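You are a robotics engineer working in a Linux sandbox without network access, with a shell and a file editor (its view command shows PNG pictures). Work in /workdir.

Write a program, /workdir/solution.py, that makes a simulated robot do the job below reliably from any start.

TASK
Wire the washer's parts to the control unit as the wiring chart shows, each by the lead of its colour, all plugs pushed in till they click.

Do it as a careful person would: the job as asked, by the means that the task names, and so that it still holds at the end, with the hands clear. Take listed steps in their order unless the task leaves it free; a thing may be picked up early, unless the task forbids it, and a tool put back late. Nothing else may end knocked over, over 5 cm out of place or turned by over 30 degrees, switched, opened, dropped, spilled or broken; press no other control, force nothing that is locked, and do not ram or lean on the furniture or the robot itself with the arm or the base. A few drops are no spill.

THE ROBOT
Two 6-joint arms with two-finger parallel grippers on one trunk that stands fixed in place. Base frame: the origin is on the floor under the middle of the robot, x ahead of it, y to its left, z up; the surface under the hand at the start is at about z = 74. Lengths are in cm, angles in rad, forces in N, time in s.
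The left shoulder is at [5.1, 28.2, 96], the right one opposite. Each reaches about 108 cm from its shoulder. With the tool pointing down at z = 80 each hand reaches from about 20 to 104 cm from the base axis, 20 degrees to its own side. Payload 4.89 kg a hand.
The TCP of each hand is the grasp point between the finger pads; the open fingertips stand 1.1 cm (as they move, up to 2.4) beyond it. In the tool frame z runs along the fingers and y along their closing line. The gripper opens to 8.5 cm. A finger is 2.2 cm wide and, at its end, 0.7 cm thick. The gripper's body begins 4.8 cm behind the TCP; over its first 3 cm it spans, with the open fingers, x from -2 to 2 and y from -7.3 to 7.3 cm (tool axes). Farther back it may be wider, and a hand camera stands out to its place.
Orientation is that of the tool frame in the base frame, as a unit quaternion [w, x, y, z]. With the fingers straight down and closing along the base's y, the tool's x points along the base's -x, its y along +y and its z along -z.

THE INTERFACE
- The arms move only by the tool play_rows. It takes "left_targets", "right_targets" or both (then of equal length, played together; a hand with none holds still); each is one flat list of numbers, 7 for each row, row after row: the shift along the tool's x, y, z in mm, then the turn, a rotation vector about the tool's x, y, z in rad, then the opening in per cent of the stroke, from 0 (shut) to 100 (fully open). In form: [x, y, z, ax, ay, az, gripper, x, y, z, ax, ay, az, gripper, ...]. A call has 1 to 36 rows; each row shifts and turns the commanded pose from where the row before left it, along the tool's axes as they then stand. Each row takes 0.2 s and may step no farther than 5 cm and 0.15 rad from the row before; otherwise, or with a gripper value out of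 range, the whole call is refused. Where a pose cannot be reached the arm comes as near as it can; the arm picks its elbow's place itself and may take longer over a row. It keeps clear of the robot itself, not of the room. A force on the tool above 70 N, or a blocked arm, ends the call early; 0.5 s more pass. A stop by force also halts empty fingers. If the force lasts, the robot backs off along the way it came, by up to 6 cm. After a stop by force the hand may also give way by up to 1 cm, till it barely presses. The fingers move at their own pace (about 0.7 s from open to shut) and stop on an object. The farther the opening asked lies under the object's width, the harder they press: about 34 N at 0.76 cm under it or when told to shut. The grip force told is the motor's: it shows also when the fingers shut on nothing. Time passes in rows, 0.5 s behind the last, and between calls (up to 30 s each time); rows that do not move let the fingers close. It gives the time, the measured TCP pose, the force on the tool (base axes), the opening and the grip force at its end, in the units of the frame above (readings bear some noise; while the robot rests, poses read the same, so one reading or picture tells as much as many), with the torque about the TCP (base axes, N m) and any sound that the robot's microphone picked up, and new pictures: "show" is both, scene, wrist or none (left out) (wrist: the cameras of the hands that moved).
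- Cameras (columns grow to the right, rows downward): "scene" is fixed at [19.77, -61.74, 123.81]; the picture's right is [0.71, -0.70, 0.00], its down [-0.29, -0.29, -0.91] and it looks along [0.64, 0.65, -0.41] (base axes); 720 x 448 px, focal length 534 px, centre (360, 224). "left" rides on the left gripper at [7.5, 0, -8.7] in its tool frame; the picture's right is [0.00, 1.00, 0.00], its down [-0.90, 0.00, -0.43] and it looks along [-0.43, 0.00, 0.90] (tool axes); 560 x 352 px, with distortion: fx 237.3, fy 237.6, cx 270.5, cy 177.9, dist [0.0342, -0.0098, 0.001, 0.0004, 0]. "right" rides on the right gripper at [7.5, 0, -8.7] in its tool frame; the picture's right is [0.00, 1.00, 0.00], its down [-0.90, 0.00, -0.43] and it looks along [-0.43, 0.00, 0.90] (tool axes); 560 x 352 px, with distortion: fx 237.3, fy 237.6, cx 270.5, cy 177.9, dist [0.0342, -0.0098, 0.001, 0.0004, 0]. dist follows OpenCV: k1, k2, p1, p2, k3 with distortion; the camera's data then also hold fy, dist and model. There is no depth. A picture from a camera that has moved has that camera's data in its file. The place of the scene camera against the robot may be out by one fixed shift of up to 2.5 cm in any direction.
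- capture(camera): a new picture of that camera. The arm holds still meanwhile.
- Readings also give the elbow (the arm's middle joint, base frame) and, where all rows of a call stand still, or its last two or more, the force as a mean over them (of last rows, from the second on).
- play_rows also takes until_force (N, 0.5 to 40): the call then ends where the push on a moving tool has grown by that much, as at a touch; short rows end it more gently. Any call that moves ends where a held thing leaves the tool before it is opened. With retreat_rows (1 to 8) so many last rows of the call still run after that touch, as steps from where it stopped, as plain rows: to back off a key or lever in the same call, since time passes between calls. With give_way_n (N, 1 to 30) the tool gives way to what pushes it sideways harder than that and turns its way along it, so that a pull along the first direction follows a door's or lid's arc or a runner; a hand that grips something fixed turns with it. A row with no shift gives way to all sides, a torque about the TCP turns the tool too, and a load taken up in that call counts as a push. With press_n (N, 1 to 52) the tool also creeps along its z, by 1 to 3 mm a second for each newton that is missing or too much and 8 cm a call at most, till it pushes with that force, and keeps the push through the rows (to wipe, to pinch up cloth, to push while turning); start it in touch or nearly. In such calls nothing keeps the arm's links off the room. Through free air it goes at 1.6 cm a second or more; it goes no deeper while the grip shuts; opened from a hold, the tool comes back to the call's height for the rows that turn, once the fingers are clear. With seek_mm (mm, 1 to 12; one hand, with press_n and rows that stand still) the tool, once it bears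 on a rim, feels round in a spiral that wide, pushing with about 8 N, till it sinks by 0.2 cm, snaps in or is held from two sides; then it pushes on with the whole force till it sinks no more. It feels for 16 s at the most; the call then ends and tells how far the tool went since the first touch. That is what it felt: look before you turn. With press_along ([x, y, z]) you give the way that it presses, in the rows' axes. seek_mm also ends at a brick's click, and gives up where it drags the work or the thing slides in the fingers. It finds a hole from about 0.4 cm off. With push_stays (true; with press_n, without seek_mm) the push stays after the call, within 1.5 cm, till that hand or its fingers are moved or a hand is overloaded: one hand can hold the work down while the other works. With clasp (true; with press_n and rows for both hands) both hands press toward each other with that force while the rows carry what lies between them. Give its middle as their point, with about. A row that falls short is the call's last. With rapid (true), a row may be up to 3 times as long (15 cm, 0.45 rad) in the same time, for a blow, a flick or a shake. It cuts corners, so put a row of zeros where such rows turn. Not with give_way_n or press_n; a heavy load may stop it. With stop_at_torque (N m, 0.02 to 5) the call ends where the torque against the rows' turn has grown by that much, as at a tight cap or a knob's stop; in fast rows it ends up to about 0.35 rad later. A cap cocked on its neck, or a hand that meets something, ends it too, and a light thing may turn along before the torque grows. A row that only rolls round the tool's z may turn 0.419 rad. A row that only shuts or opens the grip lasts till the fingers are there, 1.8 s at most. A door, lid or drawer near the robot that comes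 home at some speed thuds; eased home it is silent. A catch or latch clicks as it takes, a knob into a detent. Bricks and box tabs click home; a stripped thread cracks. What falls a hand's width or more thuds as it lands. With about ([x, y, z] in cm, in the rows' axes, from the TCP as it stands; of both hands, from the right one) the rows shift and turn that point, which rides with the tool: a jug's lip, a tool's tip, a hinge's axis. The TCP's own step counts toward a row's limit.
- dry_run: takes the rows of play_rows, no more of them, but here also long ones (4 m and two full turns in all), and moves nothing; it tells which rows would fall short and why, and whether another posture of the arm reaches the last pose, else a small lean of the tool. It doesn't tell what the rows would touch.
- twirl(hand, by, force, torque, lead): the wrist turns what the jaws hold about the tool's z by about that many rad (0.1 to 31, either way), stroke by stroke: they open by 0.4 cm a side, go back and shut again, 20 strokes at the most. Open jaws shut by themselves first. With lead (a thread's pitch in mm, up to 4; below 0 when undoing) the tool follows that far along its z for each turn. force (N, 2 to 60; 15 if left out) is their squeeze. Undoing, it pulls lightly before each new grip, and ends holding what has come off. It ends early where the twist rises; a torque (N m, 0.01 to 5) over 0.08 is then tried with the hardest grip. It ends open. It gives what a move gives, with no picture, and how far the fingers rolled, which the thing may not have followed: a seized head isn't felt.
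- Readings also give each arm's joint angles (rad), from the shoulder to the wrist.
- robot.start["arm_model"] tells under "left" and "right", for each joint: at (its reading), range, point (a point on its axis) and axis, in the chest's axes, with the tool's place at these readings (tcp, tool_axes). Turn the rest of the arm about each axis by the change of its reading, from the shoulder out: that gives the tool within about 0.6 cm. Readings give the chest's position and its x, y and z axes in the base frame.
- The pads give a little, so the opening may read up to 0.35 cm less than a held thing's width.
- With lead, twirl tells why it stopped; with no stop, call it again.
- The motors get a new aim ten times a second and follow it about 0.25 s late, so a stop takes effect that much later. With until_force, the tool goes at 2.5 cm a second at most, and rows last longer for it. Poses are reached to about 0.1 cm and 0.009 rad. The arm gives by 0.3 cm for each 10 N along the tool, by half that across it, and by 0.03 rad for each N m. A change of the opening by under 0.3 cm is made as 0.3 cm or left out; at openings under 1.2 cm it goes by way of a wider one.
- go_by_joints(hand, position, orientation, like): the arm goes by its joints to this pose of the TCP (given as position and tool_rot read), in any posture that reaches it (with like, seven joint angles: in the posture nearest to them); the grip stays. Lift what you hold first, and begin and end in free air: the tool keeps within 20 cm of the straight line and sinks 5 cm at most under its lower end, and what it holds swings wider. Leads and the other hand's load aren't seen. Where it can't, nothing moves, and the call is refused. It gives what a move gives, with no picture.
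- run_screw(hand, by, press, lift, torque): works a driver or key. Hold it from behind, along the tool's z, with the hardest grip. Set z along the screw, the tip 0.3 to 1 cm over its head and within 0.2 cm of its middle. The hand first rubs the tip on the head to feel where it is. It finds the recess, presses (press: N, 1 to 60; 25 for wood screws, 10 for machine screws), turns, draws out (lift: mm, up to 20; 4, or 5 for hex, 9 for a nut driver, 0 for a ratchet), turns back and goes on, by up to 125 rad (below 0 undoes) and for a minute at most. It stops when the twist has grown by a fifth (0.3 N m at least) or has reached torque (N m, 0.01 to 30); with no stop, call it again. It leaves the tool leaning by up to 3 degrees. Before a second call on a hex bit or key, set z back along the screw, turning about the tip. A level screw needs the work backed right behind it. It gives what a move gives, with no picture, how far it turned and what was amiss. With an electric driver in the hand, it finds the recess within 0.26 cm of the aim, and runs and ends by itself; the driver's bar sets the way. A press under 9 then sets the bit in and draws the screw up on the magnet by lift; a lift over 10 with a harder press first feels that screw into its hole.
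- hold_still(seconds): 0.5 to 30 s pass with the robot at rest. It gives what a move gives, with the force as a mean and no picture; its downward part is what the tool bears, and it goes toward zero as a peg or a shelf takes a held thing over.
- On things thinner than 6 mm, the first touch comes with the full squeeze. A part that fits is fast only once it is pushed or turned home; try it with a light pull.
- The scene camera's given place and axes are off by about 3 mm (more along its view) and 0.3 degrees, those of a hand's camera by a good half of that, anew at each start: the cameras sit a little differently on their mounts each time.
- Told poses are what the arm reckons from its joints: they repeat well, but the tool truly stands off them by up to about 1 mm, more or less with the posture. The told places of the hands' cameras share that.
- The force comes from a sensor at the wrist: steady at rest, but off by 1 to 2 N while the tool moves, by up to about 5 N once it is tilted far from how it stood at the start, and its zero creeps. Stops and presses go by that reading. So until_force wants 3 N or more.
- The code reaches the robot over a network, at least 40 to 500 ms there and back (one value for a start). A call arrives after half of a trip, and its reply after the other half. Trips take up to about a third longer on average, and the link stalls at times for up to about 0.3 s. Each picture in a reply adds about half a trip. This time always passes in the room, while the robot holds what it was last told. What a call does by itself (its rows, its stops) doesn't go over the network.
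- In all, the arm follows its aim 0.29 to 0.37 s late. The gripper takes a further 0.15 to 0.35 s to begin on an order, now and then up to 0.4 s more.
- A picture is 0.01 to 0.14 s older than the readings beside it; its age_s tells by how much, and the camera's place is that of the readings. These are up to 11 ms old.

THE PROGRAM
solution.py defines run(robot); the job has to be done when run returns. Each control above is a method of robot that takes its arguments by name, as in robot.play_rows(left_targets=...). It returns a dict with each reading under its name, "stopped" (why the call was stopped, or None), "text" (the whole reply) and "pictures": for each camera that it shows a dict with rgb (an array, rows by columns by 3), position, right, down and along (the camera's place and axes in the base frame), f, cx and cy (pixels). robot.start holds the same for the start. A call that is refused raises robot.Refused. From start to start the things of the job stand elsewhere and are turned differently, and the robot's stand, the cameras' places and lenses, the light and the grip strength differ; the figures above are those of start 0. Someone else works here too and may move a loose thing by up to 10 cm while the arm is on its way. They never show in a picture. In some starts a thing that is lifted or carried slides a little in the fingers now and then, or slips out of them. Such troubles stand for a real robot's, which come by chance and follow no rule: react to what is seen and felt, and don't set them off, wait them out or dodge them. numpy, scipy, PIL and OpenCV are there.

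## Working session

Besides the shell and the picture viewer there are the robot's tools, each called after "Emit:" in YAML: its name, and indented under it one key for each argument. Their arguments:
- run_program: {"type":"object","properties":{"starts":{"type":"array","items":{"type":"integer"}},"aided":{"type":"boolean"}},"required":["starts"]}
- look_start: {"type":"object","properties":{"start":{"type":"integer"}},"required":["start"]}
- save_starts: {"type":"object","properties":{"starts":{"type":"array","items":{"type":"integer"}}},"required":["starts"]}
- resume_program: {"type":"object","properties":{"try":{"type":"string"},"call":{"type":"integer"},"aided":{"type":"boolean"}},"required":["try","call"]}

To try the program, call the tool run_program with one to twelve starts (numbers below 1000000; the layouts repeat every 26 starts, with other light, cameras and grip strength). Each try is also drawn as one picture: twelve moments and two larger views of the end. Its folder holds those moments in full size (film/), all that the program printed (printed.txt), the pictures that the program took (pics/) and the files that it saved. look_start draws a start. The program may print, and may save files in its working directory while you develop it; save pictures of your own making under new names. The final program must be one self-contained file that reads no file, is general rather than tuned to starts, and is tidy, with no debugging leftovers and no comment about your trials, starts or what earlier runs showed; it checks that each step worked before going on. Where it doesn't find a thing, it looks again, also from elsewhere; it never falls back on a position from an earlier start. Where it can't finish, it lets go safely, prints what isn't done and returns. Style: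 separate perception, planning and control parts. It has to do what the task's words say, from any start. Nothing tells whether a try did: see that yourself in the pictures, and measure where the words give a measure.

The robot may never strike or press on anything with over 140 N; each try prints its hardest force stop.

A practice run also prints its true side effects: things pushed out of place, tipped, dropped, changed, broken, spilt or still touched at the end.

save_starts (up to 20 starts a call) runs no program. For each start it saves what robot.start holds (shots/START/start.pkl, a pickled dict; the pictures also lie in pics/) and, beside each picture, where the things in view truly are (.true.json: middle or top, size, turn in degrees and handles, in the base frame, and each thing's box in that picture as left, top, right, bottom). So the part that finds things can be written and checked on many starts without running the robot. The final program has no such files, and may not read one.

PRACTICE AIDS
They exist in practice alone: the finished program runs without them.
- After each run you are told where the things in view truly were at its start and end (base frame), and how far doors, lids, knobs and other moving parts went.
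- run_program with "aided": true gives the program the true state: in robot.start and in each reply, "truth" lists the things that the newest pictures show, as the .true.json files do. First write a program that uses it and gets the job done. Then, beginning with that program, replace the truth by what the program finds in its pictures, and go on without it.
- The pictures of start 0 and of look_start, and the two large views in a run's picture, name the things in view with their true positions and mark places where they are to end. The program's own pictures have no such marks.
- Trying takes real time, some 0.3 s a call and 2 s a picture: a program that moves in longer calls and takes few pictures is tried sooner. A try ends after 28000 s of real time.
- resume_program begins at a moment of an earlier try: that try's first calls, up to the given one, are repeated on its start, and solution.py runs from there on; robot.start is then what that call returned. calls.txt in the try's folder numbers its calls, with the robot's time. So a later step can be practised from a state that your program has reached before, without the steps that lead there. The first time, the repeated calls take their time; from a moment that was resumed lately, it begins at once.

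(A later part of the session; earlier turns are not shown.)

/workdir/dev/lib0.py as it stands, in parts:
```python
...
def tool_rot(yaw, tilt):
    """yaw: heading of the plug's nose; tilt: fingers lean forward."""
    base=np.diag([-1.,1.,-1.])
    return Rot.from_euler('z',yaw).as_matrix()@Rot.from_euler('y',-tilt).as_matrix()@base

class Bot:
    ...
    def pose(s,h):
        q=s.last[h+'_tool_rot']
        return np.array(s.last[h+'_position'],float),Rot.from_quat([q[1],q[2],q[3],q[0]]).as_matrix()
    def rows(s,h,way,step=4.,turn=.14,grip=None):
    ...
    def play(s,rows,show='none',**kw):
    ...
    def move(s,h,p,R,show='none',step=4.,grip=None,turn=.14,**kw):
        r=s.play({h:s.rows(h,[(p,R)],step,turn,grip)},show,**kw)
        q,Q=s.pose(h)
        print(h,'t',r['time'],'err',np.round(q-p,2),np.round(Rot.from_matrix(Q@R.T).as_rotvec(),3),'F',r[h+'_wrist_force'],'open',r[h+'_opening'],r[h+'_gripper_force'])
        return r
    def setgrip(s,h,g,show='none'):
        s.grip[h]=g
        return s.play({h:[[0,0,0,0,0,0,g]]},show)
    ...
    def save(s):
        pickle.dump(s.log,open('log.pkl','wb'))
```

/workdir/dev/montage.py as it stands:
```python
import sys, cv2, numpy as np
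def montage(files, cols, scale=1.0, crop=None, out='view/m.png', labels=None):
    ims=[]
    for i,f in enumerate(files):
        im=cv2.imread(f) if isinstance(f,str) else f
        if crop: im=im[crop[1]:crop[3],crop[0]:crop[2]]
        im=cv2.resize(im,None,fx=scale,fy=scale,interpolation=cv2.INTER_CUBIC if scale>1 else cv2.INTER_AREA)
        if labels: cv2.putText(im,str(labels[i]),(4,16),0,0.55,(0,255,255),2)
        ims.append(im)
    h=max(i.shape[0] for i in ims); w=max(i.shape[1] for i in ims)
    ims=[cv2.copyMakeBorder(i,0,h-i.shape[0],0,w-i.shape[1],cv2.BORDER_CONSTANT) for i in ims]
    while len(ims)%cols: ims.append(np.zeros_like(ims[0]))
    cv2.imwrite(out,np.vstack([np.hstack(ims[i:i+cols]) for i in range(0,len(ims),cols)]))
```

View /workdir/view/a.png

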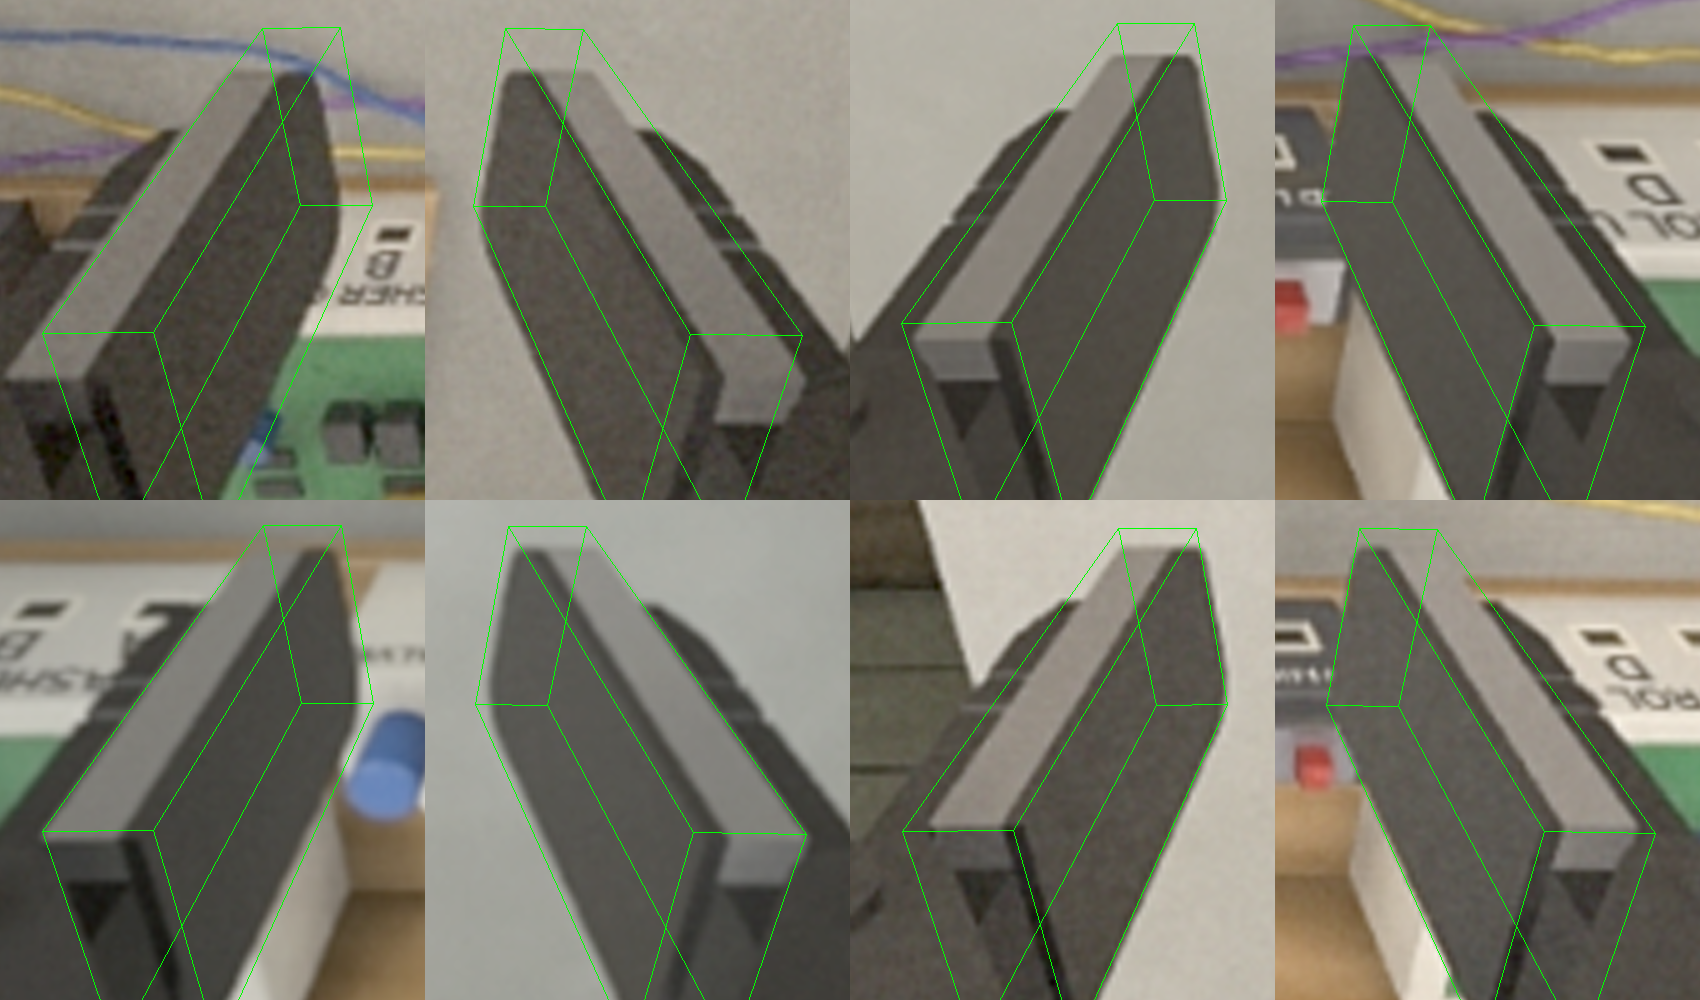

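```bash
cd /workdir; mkdir -p src; cat > src/00_head.py <<'E'
"""Wire the washer's parts to the control unit as the wiring chart shows.

Perception reads the chart, finds the sockets and follows the leads with the hand cameras.
Planning chooses the next plug and a grip on it that touches nothing else.
Control moves the arms, pushes the plugs home and checks every step.
Lengths are in cm, angles in rad, forces in N.
"""
import itertools
from dataclasses import dataclass, field

import cv2
import numpy as np
from scipy import ndimage
from scipy.optimize import least_squares, linear_sum_assignment, minimize
from scipy.spatial import cKDTree
from scipy.spatial.transform import Rotation

HANDS = ("left", "right")
UP = np.array([0.0, 0.0, 1.0])
DEG = np.pi / 180

TABLE_Z = 74.0
SOCKET_HOLE = (1.6, 1.0)             # width and height of the dark opening
SOCKET_RIM = (2.36, 1.76)
BODY = np.array([3.0, 1.9, 1.6])     # plug frame: origin mid body, x to the nose, z across the flats
NOSE = np.array([1.0, 1.5, 0.9])
BOOT_LENGTH = 0.7
LEAD_RADIUS = 0.22
STROKE = 8.5
PAD_HALF_WIDTH = 1.1


def unit(v):
    return v / np.linalg.norm(v, axis=-1, keepdims=True)


def rotation(vector):
    return Rotation.from_rotvec(vector).as_matrix()


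def turn_between(a, b):
    """The rotation vector, in a's axes, that leads from orientation a to b."""
    return Rotation.from_matrix(a.T @ b).as_rotvec()


def heading_frame(heading):
    return rotation(UP * heading)


def tool_axes(heading, pitch, roll=0.0):
    """Fingers down, camera behind them; pitch swings them toward the heading, roll to its left."""
    return (heading_frame(heading) @ rotation([roll, 0, 0]) @ rotation([0, -pitch, 0])
            @ np.diag([-1.0, 1.0, -1.0]))


def tool_pose(reply, hand):
    w, x, y, z = reply[hand + "_tool_rot"]
    return np.array(reply[hand + "_position"], float), Rotation.from_quat([x, y, z, w]).as_matrix()

E
cat > src/10_camera.py <<'E'

# ---------------------------------------------------------------- perception: cameras

class View:
    """One picture with the place and the lens of its camera."""

    def __init__(self, picture, tool=None, opening=None):
        self.rgb = picture["rgb"]
        self.grey = cv2.cvtColor(self.rgb, cv2.COLOR_RGB2GRAY).astype(np.float32)
        self.told = np.array(picture["position"], float)
        self.position = self.told
        u, _, vt = np.linalg.svd(np.array([picture[k] for k in ("right", "down", "along")], float))
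        self.axes = u @ vt
        self.focal = np.array([picture["f"], picture.get("fy", picture["f"])], float)
        self.centre = np.array([picture["cx"], picture["cy"]], float)
        self.dist = np.array(picture.get("dist", np.zeros(5)), float)
        self.tool, self.opening = tool, opening
        self.cache = {}

    def correct_mount(self, shift):
        self.position = self.told + self.tool[1] @ shift
        return self

    def project(self, points):
        """Pixels of the points; those behind the camera or far outside land outside the picture."""
        c = (np.asarray(points, float) - self.position) @ self.axes.T
        depth = np.maximum(c[..., 2], 1e-3)
        x, y = np.clip(c[..., 0] / depth, -1.6, 1.6), np.clip(c[..., 1] / depth, -1.2, 1.2)
        k1, k2, p1, p2, k3 = self.dist
        r = x * x + y * y
        gain = 1 + r * (k1 + r * (k2 + r * k3))
        u = x * gain + 2 * p1 * x * y + p2 * (r + 2 * x * x)
        v = y * gain + p1 * (r + 2 * y * y) + 2 * p2 * x * y
        return np.where(c[..., 2:] > 0.5, np.stack([u, v], -1) * self.focal + self.centre, -1e3)

    def rays(self, pixels):
        matrix = np.array([[self.focal[0], 0, self.centre[0]], [0, self.focal[1], self.centre[1]], [0, 0, 1]])
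        flat = cv2.undistortPoints(np.array(pixels, float).reshape(-1, 1, 2), matrix, self.dist).reshape(-1, 2)
        return unit(np.c_[flat, np.ones(len(flat))] @ self.axes)

    def on_plane(self, pixels, point, normal):
        rays = self.rays(pixels)
        return self.position + rays * ((point - self.position) @ normal / (rays @ normal))[:, None]

    def inside(self, pixels, margin=0):
        height, width = self.grey.shape
        return ((pixels[..., 0] >= margin) & (pixels[..., 0] <= width - 1 - margin)
                & (pixels[..., 1] >= margin) & (pixels[..., 1] <= height - 1 - margin))

    def rectify(self, image, centre, right, up, size, step):
        """The patch of a plane round centre, seen square on, with step cm to the pixel."""
        a, b = [(np.arange(n) - (n - 1) / 2) * step for n in (int(round(s / step)) for s in size)]
        pixels = self.project(centre + a[None, :, None] * right - b[:, None, None] * up).astype(np.float32)
        return cv2.remap(image, pixels[..., 0], pixels[..., 1], cv2.INTER_CUBIC, borderMode=cv2.BORDER_REPLICATE)


def sample(image, pixels):
    return ndimage.map_coordinates(image, [pixels[..., 1], pixels[..., 0]], order=1, mode="nearest")


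def triangulate(origins, rays, weights=None):
    """The point nearest to all the rays, and its distance from each."""
    weights = np.ones(len(rays)) if weights is None else np.asarray(weights)
    across = np.eye(3) - rays[:, :, None] * rays[:, None, :]
    point = np.linalg.solve(np.einsum("n,nij->ij", weights, across) + 1e-9 * np.eye(3),
                            np.einsum("n,nij,nj->i", weights, across, origins))
    return point, np.linalg.norm(np.einsum("nij,nj->ni", across, point - origins), axis=1)


# Edges of an open finger: two ends and the way to the brighter side (tool axes, y from the pad's face).
FINGER_EDGES = [
    ((1.1, 0.15, 0.3), (1.1, 0.15, -2.3), (0, 1, 0)),
    ((1.1, 0.68, -0.9), (1.1, 0.68, -2.3), (0, -1, 0)),
    ((1.1, 0.25, -2.65), (1.1, 0.58, -2.65), (0, 0, 1)),
    ((0.4, 0.0, 1.1), (-0.4, 0.0, 1.1), (0, 0, 1)),
    ((-1.1, 0.0, 0.2), (-1.1, 0.0, -2.2), (-1, 0, 0)),
]


def mount_error(views):
    """How far a hand's camera sits from its told place (tool axes), judged by the open fingers."""
    view = views[0]
    position, axes = view.tool
    image = cv2.GaussianBlur(np.log(np.mean([v.grey for v in views], axis=0) + 10), (0, 0), 0.8)
    points, normals = [], []
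    for (a, b, bright), side in itertools.product(FINGER_EDGES, (1, -1)):
        mirror = np.array([1, side, 1])
        line = position + (np.linspace(a, b, 12) + [0, view.opening / 2, 0]) * mirror @ axes.T
        pixels = view.project(line)
        normal = unit(pixels[-1] - pixels[0])[::-1] * [1, -1]
        normal *= np.sign(normal @ (view.project(line[0] + 0.05 * axes @ (bright * mirror)) - pixels[0]))
        points.append(line)
        normals.append(np.tile(normal, (len(line), 1)))
    points, normals = np.vstack(points), np.vstack(normals)
    points = points + view.position - view.told

    def mismatch(shift):
        pixels = view.project(points - (shift @ axes.T)[..., None, :])
        return -np.tanh(2 * (sample(image, pixels + normals) - sample(image, pixels - normals))).mean(-1)

    grid = np.array(list(itertools.product(np.arange(-0.48, 0.5, 0.06), repeat=3)))
    start = grid[np.argmin(mismatch(grid))]
    return minimize(mismatch, start, method="Nelder-Mead",
                    options={"initial_simplex": start + 0.03 * np.eye(4, 3), "xatol": 1e-3}).x

E
cat > src/20_sockets.py <<'E'

# ---------------------------------------------------------------- perception: sockets

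@dataclass
class Board:
    """The row of sockets from left to right; axes: into the sockets, to the left, up."""
    sockets: np.ndarray
    axes: np.ndarray

    @property
    def heading(self):
        return np.arctan2(self.axes[1, 0], self.axes[0, 0])

    def local(self, points):
        """Depth behind the faces, distance left of the row's middle, height over the table."""
        origin = np.append(self.sockets[:, :2].mean(0), TABLE_Z)
        return (points - origin) @ self.axes


def socket_pattern(step, size):
    """The hole and the rim of a socket as masks of a rectified patch."""
    a, b = [np.abs(np.arange(n) - (n - 1) / 2) * step for n in (int(round(s / step)) for s in size)]

    def box(width, height):
        return np.outer(np.clip((height / 2 - b) / step + 0.5, 0, 1), np.clip((width / 2 - a) / step + 0.5, 0, 1))

    return box(*SOCKET_HOLE), box(*SOCKET_RIM) - box(*SOCKET_HOLE)


def dark_windows(view):
    """Middles (pixels) and areas of the dark four-sided spots that lie within a bright frame."""
    grey = cv2.GaussianBlur(view.grey, (0, 0), 0.6)
    top = np.percentile(grey, 97)
    found = []
    for level in (0.5, 0.4, 0.3):
        count, labels, stats, middles = cv2.connectedComponentsWithStats((grey < level * top).astype(np.uint8), connectivity=4)
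        for i in range(1, count):
            x, y, w, h, area = stats[i]
            if not (20 <= area <= 900 and 1.0 < w / h < 4.5 and view.inside(np.array([[x, y], [x + w, y + h]]), 4).all()):
                continue
            spot = (labels[y - 3:y + h + 3, x - 3:x + w + 3] == i).astype(np.uint8)
            patch = grey[y - 3:y + h + 3, x - 3:x + w + 3]
            hull = cv2.fillConvexPoly(np.zeros_like(spot), cv2.convexHull(cv2.findNonZero(spot)), 1)
            ring = cv2.dilate(spot, np.ones((5, 5))) > cv2.dilate(spot, np.ones((3, 3)))
            if (area > 0.88 * hull.sum() and np.percentile(patch[ring], 20) > 1.6 * np.median(patch[spot > 0])
                    and all(np.linalg.norm(middles[i] - m) > 3 for m, _ in found)):
                found.append((middles[i], area))
    return found


def socket_candidates(views):
    """Points at which two or more views show a dark window of a socket's size."""
    spots = [(k, view.position, view.rays(middle)[0], area)
             for k, view in enumerate(views) for middle, area in dark_windows(view)]
    points = []
    for pair in itertools.combinations(spots, 2):
        origins, rays = np.array([s[1] for s in pair]), np.array([s[2] for s in pair])
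        if pair[0][0] == pair[1][0] or rays[0] @ rays[1] > np.cos(8 * DEG):
            continue
        point, misses = triangulate(origins, rays)
        if misses.max() > 0.2 or not TABLE_Z + 1 < point[2] < TABLE_Z + 10:
            continue
        sizes = []
        for (k, origin, ray, area) in pair:
            distance, slant = (point - origin) @ ray, ray @ views[k].axes[2]
            sizes.append(area * distance ** 2 * slant ** 3 / views[k].focal.prod() / max(ray[0], 0.1))
        if all(0.55 < size / np.prod(SOCKET_HOLE) < 1.5 for size in sizes):
            points.append(point)
    return np.array(points).reshape(-1, 3)


def match_socket(view, point, axes, reach=0.6):
    """Where on the face through the point the view shows a socket, or None."""
    step, inner = 0.025, np.array(SOCKET_RIM) - 0.25
    corners = point + np.array([[0, a, b] for a in (-1.5, 1.5) for b in (-1.1, 1.1)]) @ axes.T
    if not view.inside(view.project(corners), 2).all() or unit(point - view.position) @ axes[:, 0] < 0.45:
        return None
    patch = view.rectify(view.grey, point, -axes[:, 1], UP, inner + 2 * reach, step)
    pattern = cv2.GaussianBlur(socket_pattern(step, inner)[1].astype(np.float32), (0, 0), 2.0)
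    score = cv2.matchTemplate(patch, pattern, cv2.TM_CCOEFF_NORMED)
    row, col = np.unravel_index(np.argmax(score), score.shape)
    if score[row, col] < 0.85 or not (0 < row < score.shape[0] - 1 and 0 < col < score.shape[1] - 1):
        return None

    def peak(a, b, c):
        return 0.5 * (a - c) / min(a - 2 * b + c, -1e-9)

    right = (col + peak(*score[row, col - 1:col + 2]) - (score.shape[1] - 1) / 2) * step
    down = (row + peak(*score[row - 1:row + 2, col]) - (score.shape[0] - 1) / 2) * step
    return point - right * axes[:, 1] - down * UP


def locate_socket(views, point, axes):
    """A socket's place from all the views that show it, or None if they don't fix it."""
    for reach in (0.7, 0.3):
        seen = [(view.position, match_socket(view, point, axes, reach)) for view in views]
        origins = np.array([origin for origin, spot in seen if spot is not None])
        if len(origins) < 2:
            return None
        offsets = np.array([spot for _, spot in seen if spot is not None]) - origins
        rays = unit(offsets)
        if (rays @ rays.T).min() > np.cos(10 * DEG):
            return None
        point, misses = triangulate(origins, rays, 1 / (offsets ** 2).sum(1))
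    return point if np.median(misses) < 0.15 else None


def row_axes(points):
    slope = np.polyfit(points[:, 1], points[:, 0], 1)[0]
    return heading_frame(-np.arctan(slope))


def find_board(views):
    """The level, straight row of sockets that the views show, or None."""
    points = socket_candidates(views)
    best = np.zeros((0, 3))
    for a, b in itertools.combinations(points[::max(1, len(points) // 60)], 2):
        way = (b - a) * [1, 1, 0]
        if abs(way[1]) < 10 or abs(way[0]) > 0.5 * abs(way[1]) or abs(a[2] - b[2]) > 0.5:
            continue
        row = points[np.linalg.norm(np.cross(points - a, unit(way)), axis=1) < 0.7]
        if len(np.unique(np.round(row[:, 1] / 3))) > len(np.unique(np.round(best[:, 1] / 3))):
            best = row
    if len(best) < 3:
        return None
    axes = row_axes(best)
    best = best[np.argsort(-best[:, 1])]
    groups = np.split(best, np.flatnonzero(-np.diff(best[:, 1]) > 1.2) + 1)
    sockets = [locate_socket(views, np.median(group, axis=0), axes) for group in groups]
    sockets = np.array([socket for socket in sockets if socket is not None])
    return Board(sockets, row_axes(sockets)) if len(sockets) > 2 else None

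E
cat > dev/load.py <<'E'
import glob,pickle,sys,json,time
sys.path.insert(0,'/workdir/dev')
from montage import montage
exec(''.join(open(f).read() for f in sorted(glob.glob('/workdir/src/*.py'))))
np.set_printoptions(precision=2,suppress=True,linewidth=200)
def survey(s,run='005',cal=True):
    L=pickle.load(open(f'/workdir/runs/{run}_start{s}/log.pkl','rb'))
    V={}
    for i,l in enumerate(L):
        for h in HANDS:
            if h in l['pictures']: V[i,h]=View(l['pictures'][h],tool_pose(l,h),l[h+'_opening'])
    M={}
    if cal:
        for h in HANDS:
            M[h]=mount_error([V[i,h] for i in range(6)])
            for k in V:
                if k[1]==h: V[k].correct_mount(M[h])
    return V,M
def true_plugs(s):
    P={}
    for c in ['scene','left','right']:
        for t in json.load(open(f'/workdir/shots/{s%26}/pics/000_{c}.true.json'))['things']:
            if 'plug' in t['name']: P[(t['name'].split()[0],tuple(t['centre']))]=t
    return P
E
cat > dev/t1.py <<'E'
exec(open('/workdir/dev/load.py').read())
A=[]
for s in range(12):
    V,M=survey(s); A+=list(M.values())
    t=time.time()
    B=find_board([V[i,h] for i in (3,4,5) for h in HANDS]+[V[6,'left']])
    out=[]
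    for h in HANDS:
        S=[locate_socket([V[i,h] for i in (3,4,5)],p,B.axes) for p in B.sockets]
        out.append(np.nanmedian([(p-q) if p is not None else [np.nan]*3 for p,q in zip(S,B.sockets)],axis=0)+B.sockets.mean(0))
    P=np.array([k[1] for k in true_plugs(s)])
    print(s,M['left'],M['right'],len(B.sockets),'head %.1f'%(B.heading/DEG),*out,'gap',np.sort(-B.local(P)[:,0])[:4].round(1),'%.1fs'%(time.time()-t))
    if s<3: print('   ',B.sockets[:,1]-B.sockets[4,1],B.sockets[:,2],B.local(B.sockets)[:,0])
print(np.mean(A,0),np.std(A,0))
E
python3 dev/t1.py
```

```text
0 [-0.02 -0.    0.28] [ 0.21 -0.08 -0.32] 10 head -0.0 [85.91 -7.72 78.47] [86.1  -7.78 78.47] gap [3.2 5.4 7.6 7.7] 0.4s
    [ 32.07  19.54   8.42   4.21   0.    -4.21  -8.41 -17.51 -26.01 -34.52] [78.39 78.41 78.43 78.43 78.43 78.44 78.46 78.51 78.51 78.53] [ 0.02 -0.01 -0.   -0.01  0.01  0.01 -0.01 -0.01 -0.01  0.02]
1 [-0.1  -0.    0.17] [-0.17 -0.01 -0.18] 9 head 0.1 [86.14 -9.16 78.39] [86.08 -9.07 78.49] gap [ 1.3  1.5  9.6 12.9] 0.3s
    [ 32.03  19.51   8.4    4.2    0.    -4.2   -8.41 -17.5  -26.04] [78.36 78.41 78.45 78.5  78.5  78.51 78.55 78.54 78.49] [ 0.06  0.01  0.01 -0.05 -0.04 -0.02 -0.06 -0.01  0.11]
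2 [ 0.03 -0.11  0.08] [ 0.09 -0.04 -0.17] 10 head -0.0 [86.03  2.26 78.43] [86.07  2.38 78.42] gap [1.4 5.5 6.8 7.7] 0.4s
    [ 31.99  19.47   8.38   4.19   0.    -4.18  -8.37 -17.44 -25.91 -34.41] [78.33 78.35 78.47 78.49 78.5  78.54 78.54 78.55 78.52 78.51] [ 0.05  0.07 -0.03 -0.04 -0.04 -0.04 -0.06 -0.02  0.04  0.07]
3 [-0.15 -0.13  0.04] [-0.06  0.24  0.28] 9 head 0.1 [86.06 -9.1  78.44] [85.98 -9.14 78.47] gap [1.5 2.2 4.6 5.8] 0.3s
4 [-0.03  0.11  0.42] [0.09 0.01 0.06] 10 head 0.1 [86.03 -7.67 78.38] [86.01 -7.65 78.5 ] gap [1.  1.1 4.5 5.9] 0.4s
5 [-0.19  0.15  0.09] [ 0.01 -0.14 -0.07] 10 head 0.1 [85.81 -2.71 78.48] [86.01 -2.62 78.51] gap [0.8 1.1 2.8 3.5] 0.3s
6 [-0.09 -0.1  -0.2 ] [-0.1   0.04  0.34] 10 head 0.0 [86.    7.39 78.47] [85.92  7.38 78.44] gap [ 3.4  5.4  7.7 10.7] 0.4s
7 [ 0.06  0.06 -0.17] [ 0.03 -0.02 -0.06] 10 head -0.1 [86.05 -2.62 78.32] [85.95 -2.52 78.41] gap [2.3 6.4 7.5 9. ] 0.4s
8 [-0.1   0.08  0.07] [ 0.19 -0.05 -0.32] 10 head 0.0 [86.11 -2.76 78.41] [86.08 -2.7  78.44] gap [1.2 2.7 4.5 7. ] 0.4s
9 [ 0.13  0.01 -0.21] [-0.04 -0.1   0.06] 10 head 0.0 [86.    2.29 78.39] [86.15  2.38 78.39] gap [3.8 6.5 7.5 8.7] 0.4s
10 [-0.04 -0.1   0.21] [0.04 0.07 0.11] 10 head -0.1 [86.01 -2.72 78.46] [85.99 -2.68 78.4 ] gap [1.7 2.5 4.2 4.7] 0.4s
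11 [-0.03  0.01 -0.19] [-0.05  0.04 -0.09] 10 head -0.0 [85.91 -7.67 78.42] [85.98 -7.65 78.42] gap [2.4 5.3 7.9 9.1] 0.4s
[-0.01 -0.    0.01] [0.1  0.09 0.2 ]
```

```bash
cd /workdir
cat > dev/e4.py <<'E'
def short(r,h):
    return [l for l in r['text'].split('\n') if not any(k in l for k in ('joint','elbow','chest','rot','left_' if h=='right' else 'right_'))]
def run(robot):
    b=Bot(robot); D=np.radians
    T={}
    for t in robot.start['truth']:
        if 'plug' in t['name']: T[t['name'].split()[0],'left' if t['centre'][1]>0 else 'right']=t
    def mv(h,p,R,show='none',**k): return b.play({h:b.rows(h,[(p,R)],**k)},show)
    def endgrab(col,h,th,lift,off):
        t=T[col,h]; yaw=D(t['yaw']+90); c=np.array(t['centre']); n=np.array([np.cos(yaw),np.sin(yaw),0])
        hd=yaw-np.sign(n[1])*np.pi/2; R=tool_rot(hd,th)
        tip=c-lift*R[:,2]+off*R[:,0]; p=tip-2.25*R[:,2]
        mv(h,p-6*R[:,2],R,grip=58)
        b.move(h,p,R,'wrist',step=1.5)
        r=b.setgrip(h,0,'wrist'); print(short(r,h))
        b.move(h,p+[-3,0,2.5],R,'wrist',step=1.5)
        b.move(h,p+[-7,0,0.3],R,'wrist',step=1.5)
        b.setgrip(h,58)
        mv(h,p+[-7,0,8],R,'wrist')
    endgrab('yellow','left',D(25),0.42,0.35)
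    endgrab('purple','right',D(20),0.25,0.35)
    th=D(15)
    def do(col,h,S,off):
        t=T[col,h]; yaw=D(t['yaw']+90); c=np.array(t['centre']); n=np.array([np.cos(yaw),np.sin(yaw),0])
        R=tool_rot(yaw,th); tip=c-0.5*n; tip[2]=74.5; p=tip-2.4*R[:,2]
        mv(h,p+[0,0,6],R,grip=34); mv(h,p,R,step=2)
        b.setgrip(h,0)
        p,R=b.pose(h)
        nose=R.T@(c+2*n-p); nose[1]=0
        mv(h,p+[0,0,6],R)
        R=tool_rot(0,th); S=np.array(S)+off
        mv(h,S-[2,0,-3]-R@nose,R,'wrist')
        mv(h,S-[.25,0,0]-R@nose,R,'wrist')
        ax=R.T@[1,0,0]
        r=b.play({h:[[0,0,0,0,0,0,0]]*3},'wrist',press_n=32,seek_mm=4,press_along=list(ax)); p,Q=b.pose(h)
        print('   nose',off,np.round(p+Q@nose-S+off,2),short(r,h))
        r=b.play({h:[[0,0,0,0,0,0,0]]*3}); print(short(r,h))
        r=b.setgrip(h,32,'wrist'); print(short(r,h))
        p,R=b.pose(h)
        b.move(h,p+[-1,0,6],R,'wrist')
        mv(h,[68,25 if h=='left' else -25,90],R)
    do('red','right',[86,-0.8,78.47],np.array([0,0.2,0.0]))
    do('green','left',[86,-5.0,78.47],np.array([0,0,0.2]))
    do('blue','right',[86,-13.4,78.47],np.array([0,-0.15,-0.2]))
    b.save()
E
cat dev/lib0.py dev/e4.py > solution.py
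```

```text
(no output)
```

Emit:
run_program:
  starts: [4]
  aided: true

```text
start 4: the program ran to its end; ended at 117 s after 47 calls; force stops 0; side effects: none; picture: runs/006_start4/film.png
truly, at the start (base frame, cm): red lead middle [69.5, 1.7, 74.3]; red plug middle [69.1, 29.8, 74.8], turned 1.0 degrees; red plug middle [69.8, -26.4, 74.8], turned -179.0 degrees; blue lead middle [80.5, -2.8, 74.4]; blue plug middle [81.4, 24.6, 74.8], turned 13.0 degrees; blue plug middle [77.2, -30.4, 74.8], turned 175.0 degrees; yellow lead middle [82.7, -14.6, 74.3]; yellow plug middle [85.0, 13.3, 74.8], turned -2.0 degrees; yellow plug middle [80.2, -42.4, 74.8], turned 175.0 degrees; green lead middle [64.4, -9.5, 74.3]; green plug middle [64.3, 18.5, 74.8], turned 0.0 degrees; green plug middle [64.6, -37.7, 74.8], turned -180.0 degrees; purple lead middle [81.0, 0.3, 74.4]; purple plug middle [76.2, 28.0, 74.8], turned 6.0 degrees; purple plug middle [85.0, -27.5, 74.8], turned -179.0 degrees
truly, at the end (base frame, cm): red lead middle [68.6, 10.3, 75.2]; red plug middle [70.0, 35.0, 74.8], turned -15.0 degrees; red plug middle [85.0, -0.8, 78.6], turned -90.0 degrees; blue lead middle [80.0, -2.8, 74.4]; blue plug middle [81.4, 24.9, 74.8], turned 9.0 degrees; blue plug middle [76.4, -30.5, 74.8], turned 178.0 degrees; yellow lead middle [80.9, -13.7, 74.5]; yellow plug middle [77.9, 14.1, 75.1], turned 5.0 degrees; yellow plug middle [80.2, -41.7, 74.8], turned 174.0 degrees; green lead middle [65.6, -17.8, 75.2]; green plug middle [84.6, -5.0, 78.6], turned -90.0 degrees; green plug middle [65.3, -42.1, 74.8], turned -163.0 degrees; purple lead middle [79.5, 0.3, 74.3]; purple plug middle [76.2, 28.0, 74.8], turned 5.0 degrees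; purple plug middle [78.5, -27.6, 74.8], turned 172.0 degrees
right_torque: [0.05, -0.14, 0.02]', 'right_opening: 1.93', 'right_gripper_force: 30.7']
['time: 47.5', 'right_position: [84.16, -0.77, 80.61]', 'right_wrist_force: [-0.8, -0.1, 0.5]', 'right_mean force: [-0.83, -0.35, 0.52]', 'right_torque: [0.0, -0.1, 0.03]', 'right_opening: 2.8', 'right_gripper_force: 0.1']
right t 48.8 err [-0.02  0.02 -0.04] [0. 0. 0.] F [-0.7, 0.3, 0.6] open 2.8 0.0
STOP stopped in row 3 (left hand): it sank and bears again, or is held from two sides; the commanded pose is now the measured one
   nose [0.  0.  0.2] [ 0.6  -0.02 -0.22] ['time: 71.6', 'left_position: [83.85, -5.06, 80.76]', 'left_wrist_force: [-0.9, -0.4, 1.3]', 'left_mean force: [-15.48, -0.21, 0.85]', 'left_torque: [0.1, -0.06, 0.0]', 'left_opening: 1.88', 'left_gripper_force: 30.9', 'the left tool went since the first touch: [0.87, -0.05, 0.16]', 'stopped in row 3 (left hand): it sank and bears again, or is held from two sides; the commanded pose is now the measured one']
['time: 73.2', 'left_position: [83.85, -5.06, 80.75]', 'left_wrist_force: [-1.4, 1.5, 2.2]', 'left_mean force: [-1.53, 0.94, 1.76]', 'left_torque: [-0.04, -0.11, 0.02]', 'left_opening: 1.88', 'left_gripper_force: 31.0']
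['time: 74.4', 'left_position: [83.85, -5.05, 80.75]', 'left_wrist_force: [-0.1, 0.2, -0.6]', 'left_mean force: [-0.28, 0.51, -0.01]', 'left_torque: [-0.02, 0.0, -0.01]', 'left_opening: 2.8', 'left_gripper_force: 0.1']
left t 75.7 err [ 0.1  -0.03 -0.04] [-0.002 -0.    -0.   ] F [0.2, 0.0, -0.6] open 2.8 0.0
STOP stopped in row 2 (right hand): the held thing left the tool; the commanded pose is now the measured one
   nose [ 0.   -0.15 -0.2 ] [ 1.7  -0.01  0.2 ] ['time: 110.1', 'right_position: [84.36, -13.43, 82.05]', 'right_wrist_force: [-10.0, 4.0, 1.5]', 'right_mean force: [-7.75, -0.14, 1.68]', 'right_torque: [0.17, 0.14, 0.08]', 'right_opening: 0.0', 'right_gripper_force: 23.2', 'the right tool went since the first touch: [0.01, 0.1, 0.33]']
['time: 111.6', 'right_position: [84.36, -13.44, 82.05]', 'right_wrist_force: [-9.9, 4.4, 1.0]', 'right_mean force: [-9.97, 4.12, 1.18]', 'right_torque: [0.11, 0.11, 0.07]', 'right_opening: 0.0', 'right_gripper_force: 23.2']
['time: 113.7', 'right_position: [84.36, -13.46, 82.07]', 'right_wrist_force: [-0.2, 0.0, 0.8]', 'right_mean force: [-0.54, 0.02, 0.81]', 'right_torque: [-0.01, -0.01, 0.0]', 'right_opening: 2.69', 'right_gripper_force: 0.0']
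right t 115.0 err [ 0.21 -0.23 -0.01] [ 0.003 -0.012 -0.01 ] F [-0.7, -0.3, 0.6] open 2.69 0.1
```

```bash
cd /workdir; R=$(ls -d runs/*_start4 | tail -1); cat $R/printed.txt | cut -c1-600;  python3 - $R <<'E'
import sys; sys.path.insert(0,'dev')
from geo import *
from montage import *
L=pickle.load(open(sys.argv[1]+'/log.pkl','rb'))
ims=[];lab=[]
for i,l in enumerate(L):
    for k,v in l['pictures'].items():
        if k!='scene': ims.append(v['rgb'][...,::-1].copy()); lab.append(i)
idx=[0,1,3,5,6,9,14,19,24]
montage([ims[i] for i in idx],3,1,out='view/a.png',labels=[lab[i] for i in idx])
E
```

```text
left t 4.9 err [-0.02  0.07 -0.02] [ 0.002 -0.001 -0.002] F [-0.7, -0.1, -1.2] open 4.93 0.1
['time: 7.0', 'left_position: [83.45, 13.36, 77.33]', 'left_wrist_force: [-5.5, 0.3, 4.3]', 'left_mean force: [-4.12, -0.15, 2.73]', 'left_torque: [0.01, -0.16, 0.07]', 'left_opening: 3.05', 'left_gripper_force: 30.6']
left t 8.6 err [ 0.12  0.07 -0.31] [-0.002  0.001 -0.002] F [-0.5, 0.7, -1.7] open 3.05 30.8
left t 10.3 err [ 0.06 -0.04  0.28] [-0.002 -0.005 -0.002] F [1.3, 1.0, 1.7] open 3.05 30.5
right t 17.7 err [ 0.04 -0.04 -0.03] [ 0.005 -0.001 -0.   ] F [-0.8, 0.0, 1.7] open 4.93 0.1
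['time: 20.0', 'right_position: [83.85, -27.57, 77.0]', 'right_wrist_force: [-0.5, -0.4, 1.6]', 'right_mean force: [-0.98, -0.29, 1.46]', 'right_torque: [0.04, 0.01, 0.03]', 'right_opening: 4.09', 'right_gripper_force: 30.9']
right t 21.5 err [-0.07 -0.01 -0.06] [-0.003 -0.001  0.   ] F [-0.1, -0.7, 0.2] open 4.09 31.1
right t 23.1 err [0.2  0.05 0.74] [-0.012 -0.013  0.005] F [5.9, 1.2, 12.4] open 4.03 31.5
STOP stopped in row 3 (right hand): it sank and bears again, or is held from two sides; the commanded pose is now the measured one
   nose [0.  0.2 0. ] [ 0.99 -0.01 -0.17] ['time: 44.7', 'right_position: [84.16, -0.77, 80.6]', 'right_wrist_force: [-2.2, -1.0, 2.7]', 'right_mean force: [-11.88, -1.9, 2.43]', 'right_torque: [0.01, -0.11, 0.01]', 'right_opening: 1.93', 'right_gripper_force: 30.9', 'the right tool went since the first touch: [1.13, -0.1, 0.12]', 'heard: snap', 'stopped in row 3 (right hand): it sank and bears again, or is held from two sides; the commanded pose is now the measured one']
['time: 46.3', 'right_position: [84.16, -0.77, 80.61]', 'right_wrist_force: [-0.7, -0.6, 0.5]', 'right_mean force: [-0.75, -0.62, 0.61]', 'right_torque: [0.05, -0.14, 0.02]', 'right_opening: 1.93', 'right_gripper_force: 30.7']
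['time: 47.5', 'right_position: [84.16, -0.77, 80.61]', 'right_wrist_force: [-0.8, -0.1, 0.5]', 'right_mean force: [-0.83, -0.35, 0.52]', 'right_torque: [0.0, -0.1, 0.03]', 'right_opening: 2.8', 'right_gripper_force: 0.1']
right t 48.8 err [-0.02  0.02 -0.04] [0. 0. 0.] F [-0.7, 0.3, 0.6] open 2.8 0.0
STOP stopped in row 3 (left hand): it sank and bears again, or is held from two sides; the commanded pose is now the measured one
   nose [0.  0.  0.2] [ 0.6  -0.02 -0.22] ['time: 71.6', 'left_position: [83.85, -5.06, 80.76]', 'left_wrist_force: [-0.9, -0.4, 1.3]', 'left_mean force: [-15.48, -0.21, 0.85]', 'left_torque: [0.1, -0.06, 0.0]', 'left_opening: 1.88', 'left_gripper_force: 30.9', 'the left tool went since the first touch: [0.87, -0.05, 0.16]', 'stopped in row 3 (left hand): it sank and bears again, or is held from two sides; the commanded pose is now the measured one']
['time: 73.2', 'left_position: [83.85, -5.06, 80.75]', 'left_wrist_force: [-1.4, 1.5, 2.2]', 'left_mean force: [-1.53, 0.94, 1.76]', 'left_torque: [-0.04, -0.11, 0.02]', 'left_opening: 1.88', 'left_gripper_force: 31.0']
['time: 74.4', 'left_position: [83.85, -5.05, 80.75]', 'left_wrist_force: [-0.1, 0.2, -0.6]', 'left_mean force: [-0.28, 0.51, -0.01]', 'left_torque: [-0.02, 0.0, -0.01]', 'left_opening: 2.8', 'left_gripper_force: 0.1']
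left t 75.7 err [ 0.1  -0.03 -0.04] [-0.002 -0.    -0.   ] F [0.2, 0.0, -0.6] open 2.8 0.0
STOP stopped in row 2 (right hand): the held thing left the tool; the commanded pose is now the measured one
   nose [ 0.   -0.15 -0.2 ] [ 1.7  -0.01  0.2 ] ['time: 110.1', 'right_position: [84.36, -13.43, 82.05]', 'right_wrist_force: [-10.0, 4.0, 1.5]', 'right_mean force: [-7.75, -0.14, 1.68]', 'right_torque: [0.17, 0.14, 0.08]', 'right_opening: 0.0', 'right_gripper_force: 23.2', 'the right tool went since the first touch: [0.01, 0.1, 0.33]']
['time: 111.6', 'right_position: [84.36, -13.44, 82.05]', 'right_wrist_force: [-9.9, 4.4, 1.0]', 'right_mean force: [-9.97, 4.12, 1.18]', 'right_torque: [0.11, 0.11, 0.07]', 'right_opening: 0.0', 'right_gripper_force: 23.2']
['time: 113.7', 'right_position: [84.36, -13.46, 82.07]', 'right_wrist_force: [-0.2, 0.0, 0.8]', 'right_mean force: [-0.54, 0.02, 0.81]', 'right_torque: [-0.01, -0.01, 0.0]', 'right_opening: 2.69', 'right_gripper_force: 0.0']
right t 115.0 err [ 0.21 -0.23 -0.01] [ 0.003 -0.012 -0.01 ] F [-0.7, -0.3, 0.6] open 2.69 0.1
```

View /workdir/view/a.png

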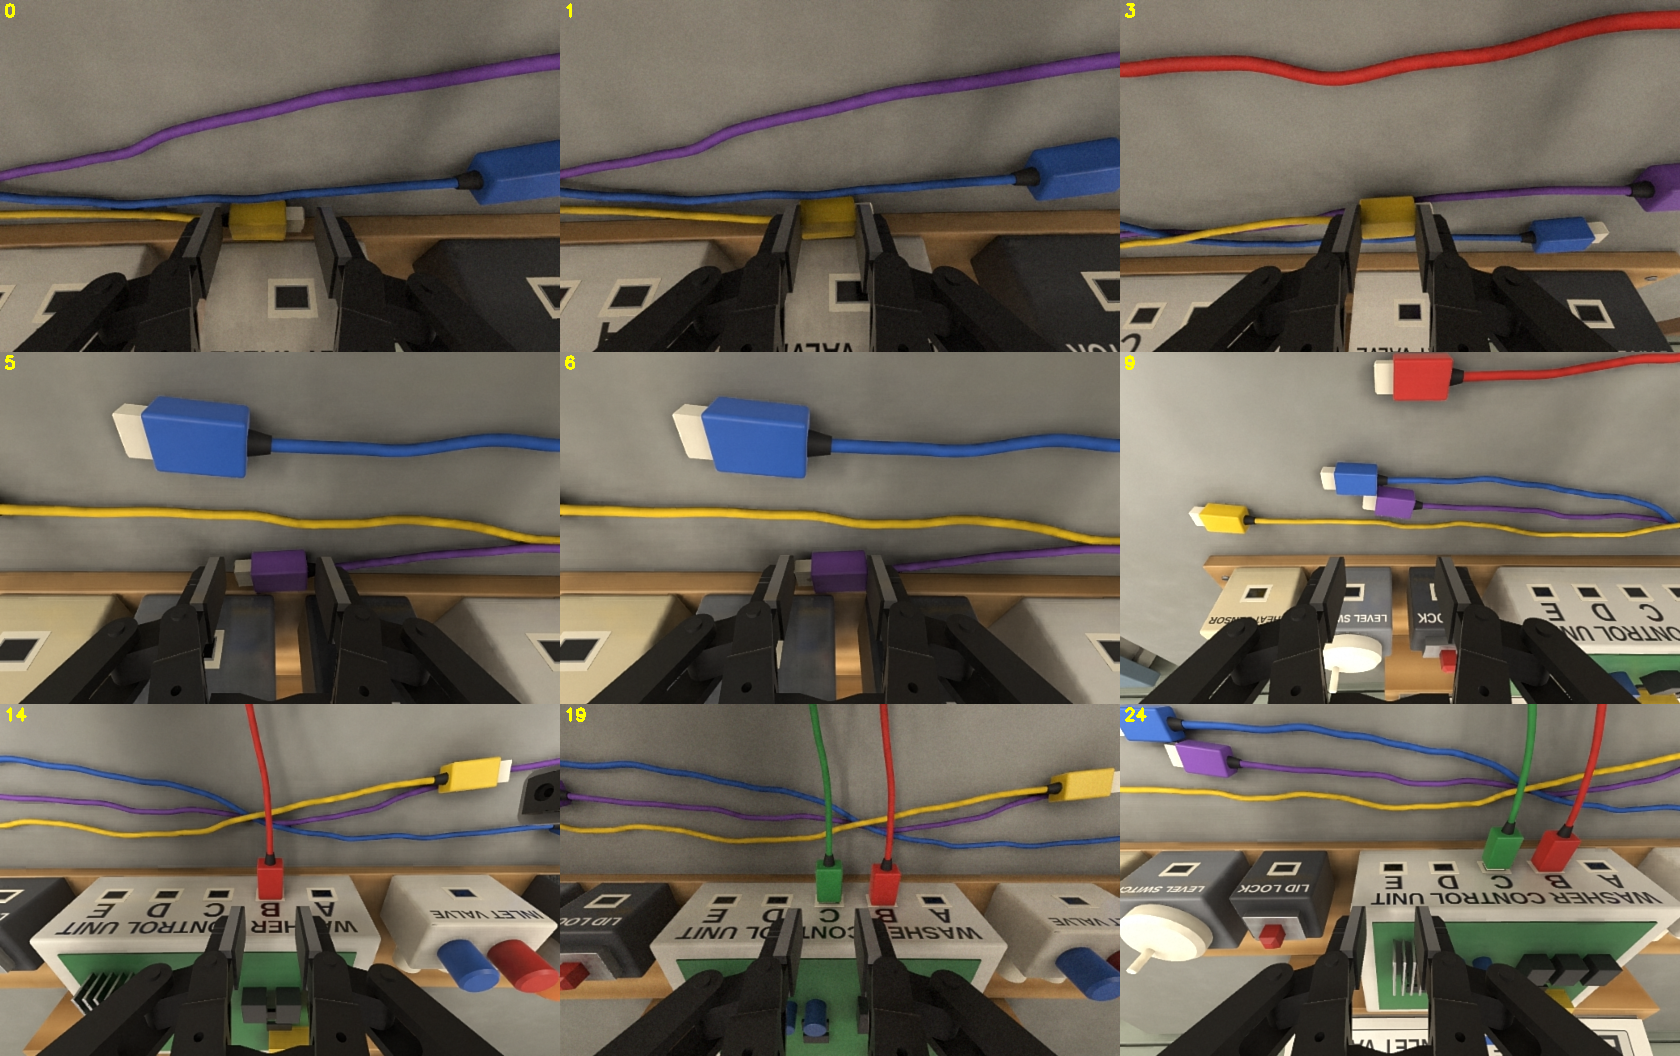

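```bash
cd /workdir
cat > dev/t2.py <<'E'
exec(open('/workdir/dev/load.py').read())
from collections import defaultdict
D=defaultdict(list); G=[]
for s in range(12):
    V,M=survey(s)
    for (i,h),v in V.items():
        if i not in (1,2,3,4,5): continue
        rgb=v.rgb.astype(np.float32); mx=rgb.max(2); mn=rgb.min(2)
        g=np.median(rgb[(mx>70)&(mx<230)&(mx-mn<0.25*mx)],axis=0); G.append(g/g.mean())
        hsv=cv2.cvtColor(rgb/g*g.mean()/255,cv2.COLOR_RGB2HSV)
        for (c,p),t in true_plugs(s).items():
            y=(t['yaw']+90)*DEG; q=np.array(p)-.5*np.array([np.cos(y),np.sin(y),0])
            for dz in (-.4,.5):
                u=v.project(q+[0,0,dz])
                if v.inside(u,3) and u[1]<200: D[c].append(hsv[int(u[1]+.5),int(u[0]+.5)])
        for y in (-20,0,20):
            for z in (74.7,75.4):
                u=v.project(np.array([86,y,z]))
                if v.inside(u,3) and u[1]<200: D['wood'].append(hsv[int(u[1]+.5),int(u[0]+.5)])
print(np.min(G,0),np.max(G,0))
for c,a in D.items():
    a=np.array(a); a[:,0]=(a[:,0]+30)%360-30
    print(c,len(a),*[np.percentile(a[:,k],[1,5,50,95,99]) for k in range(3)])
E
python3 dev/t2.py
```

```text
[0.98 1.   0.87] [1.1  1.05 1.01]
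red 181 [-1.46 -0.69  1.28  2.9   3.86] [0.57 0.61 0.7  0.78 0.81] [0.42 0.5  0.69 0.9  0.95]
blue 245 [220.35 220.9  222.25 223.88 224.53] [0.59 0.63 0.69 0.75 0.75] [0.43 0.49 0.7  0.86 0.92]
yellow 260 [45.46 46.04 47.67 52.59 56.5 ] [0.6  0.65 0.8  0.87 0.89] [0.56 0.63 0.82 0.97 0.99]
green 110 [129.07 129.54 132.22 136.79 138.22] [0.39 0.41 0.52 0.57 0.59] [0.37 0.4  0.59 0.71 0.74]
purple 221 [264.14 265.18 267.71 269.7  271.07] [0.47 0.51 0.54 0.58 0.6 ] [0.37 0.44 0.65 0.82 0.83]
wood 551 [ 8.97 26.71 30.37 33.8  46.13] [0.15 0.27 0.45 0.53 0.76] [0.26 0.3  0.43 0.63 0.74]
```

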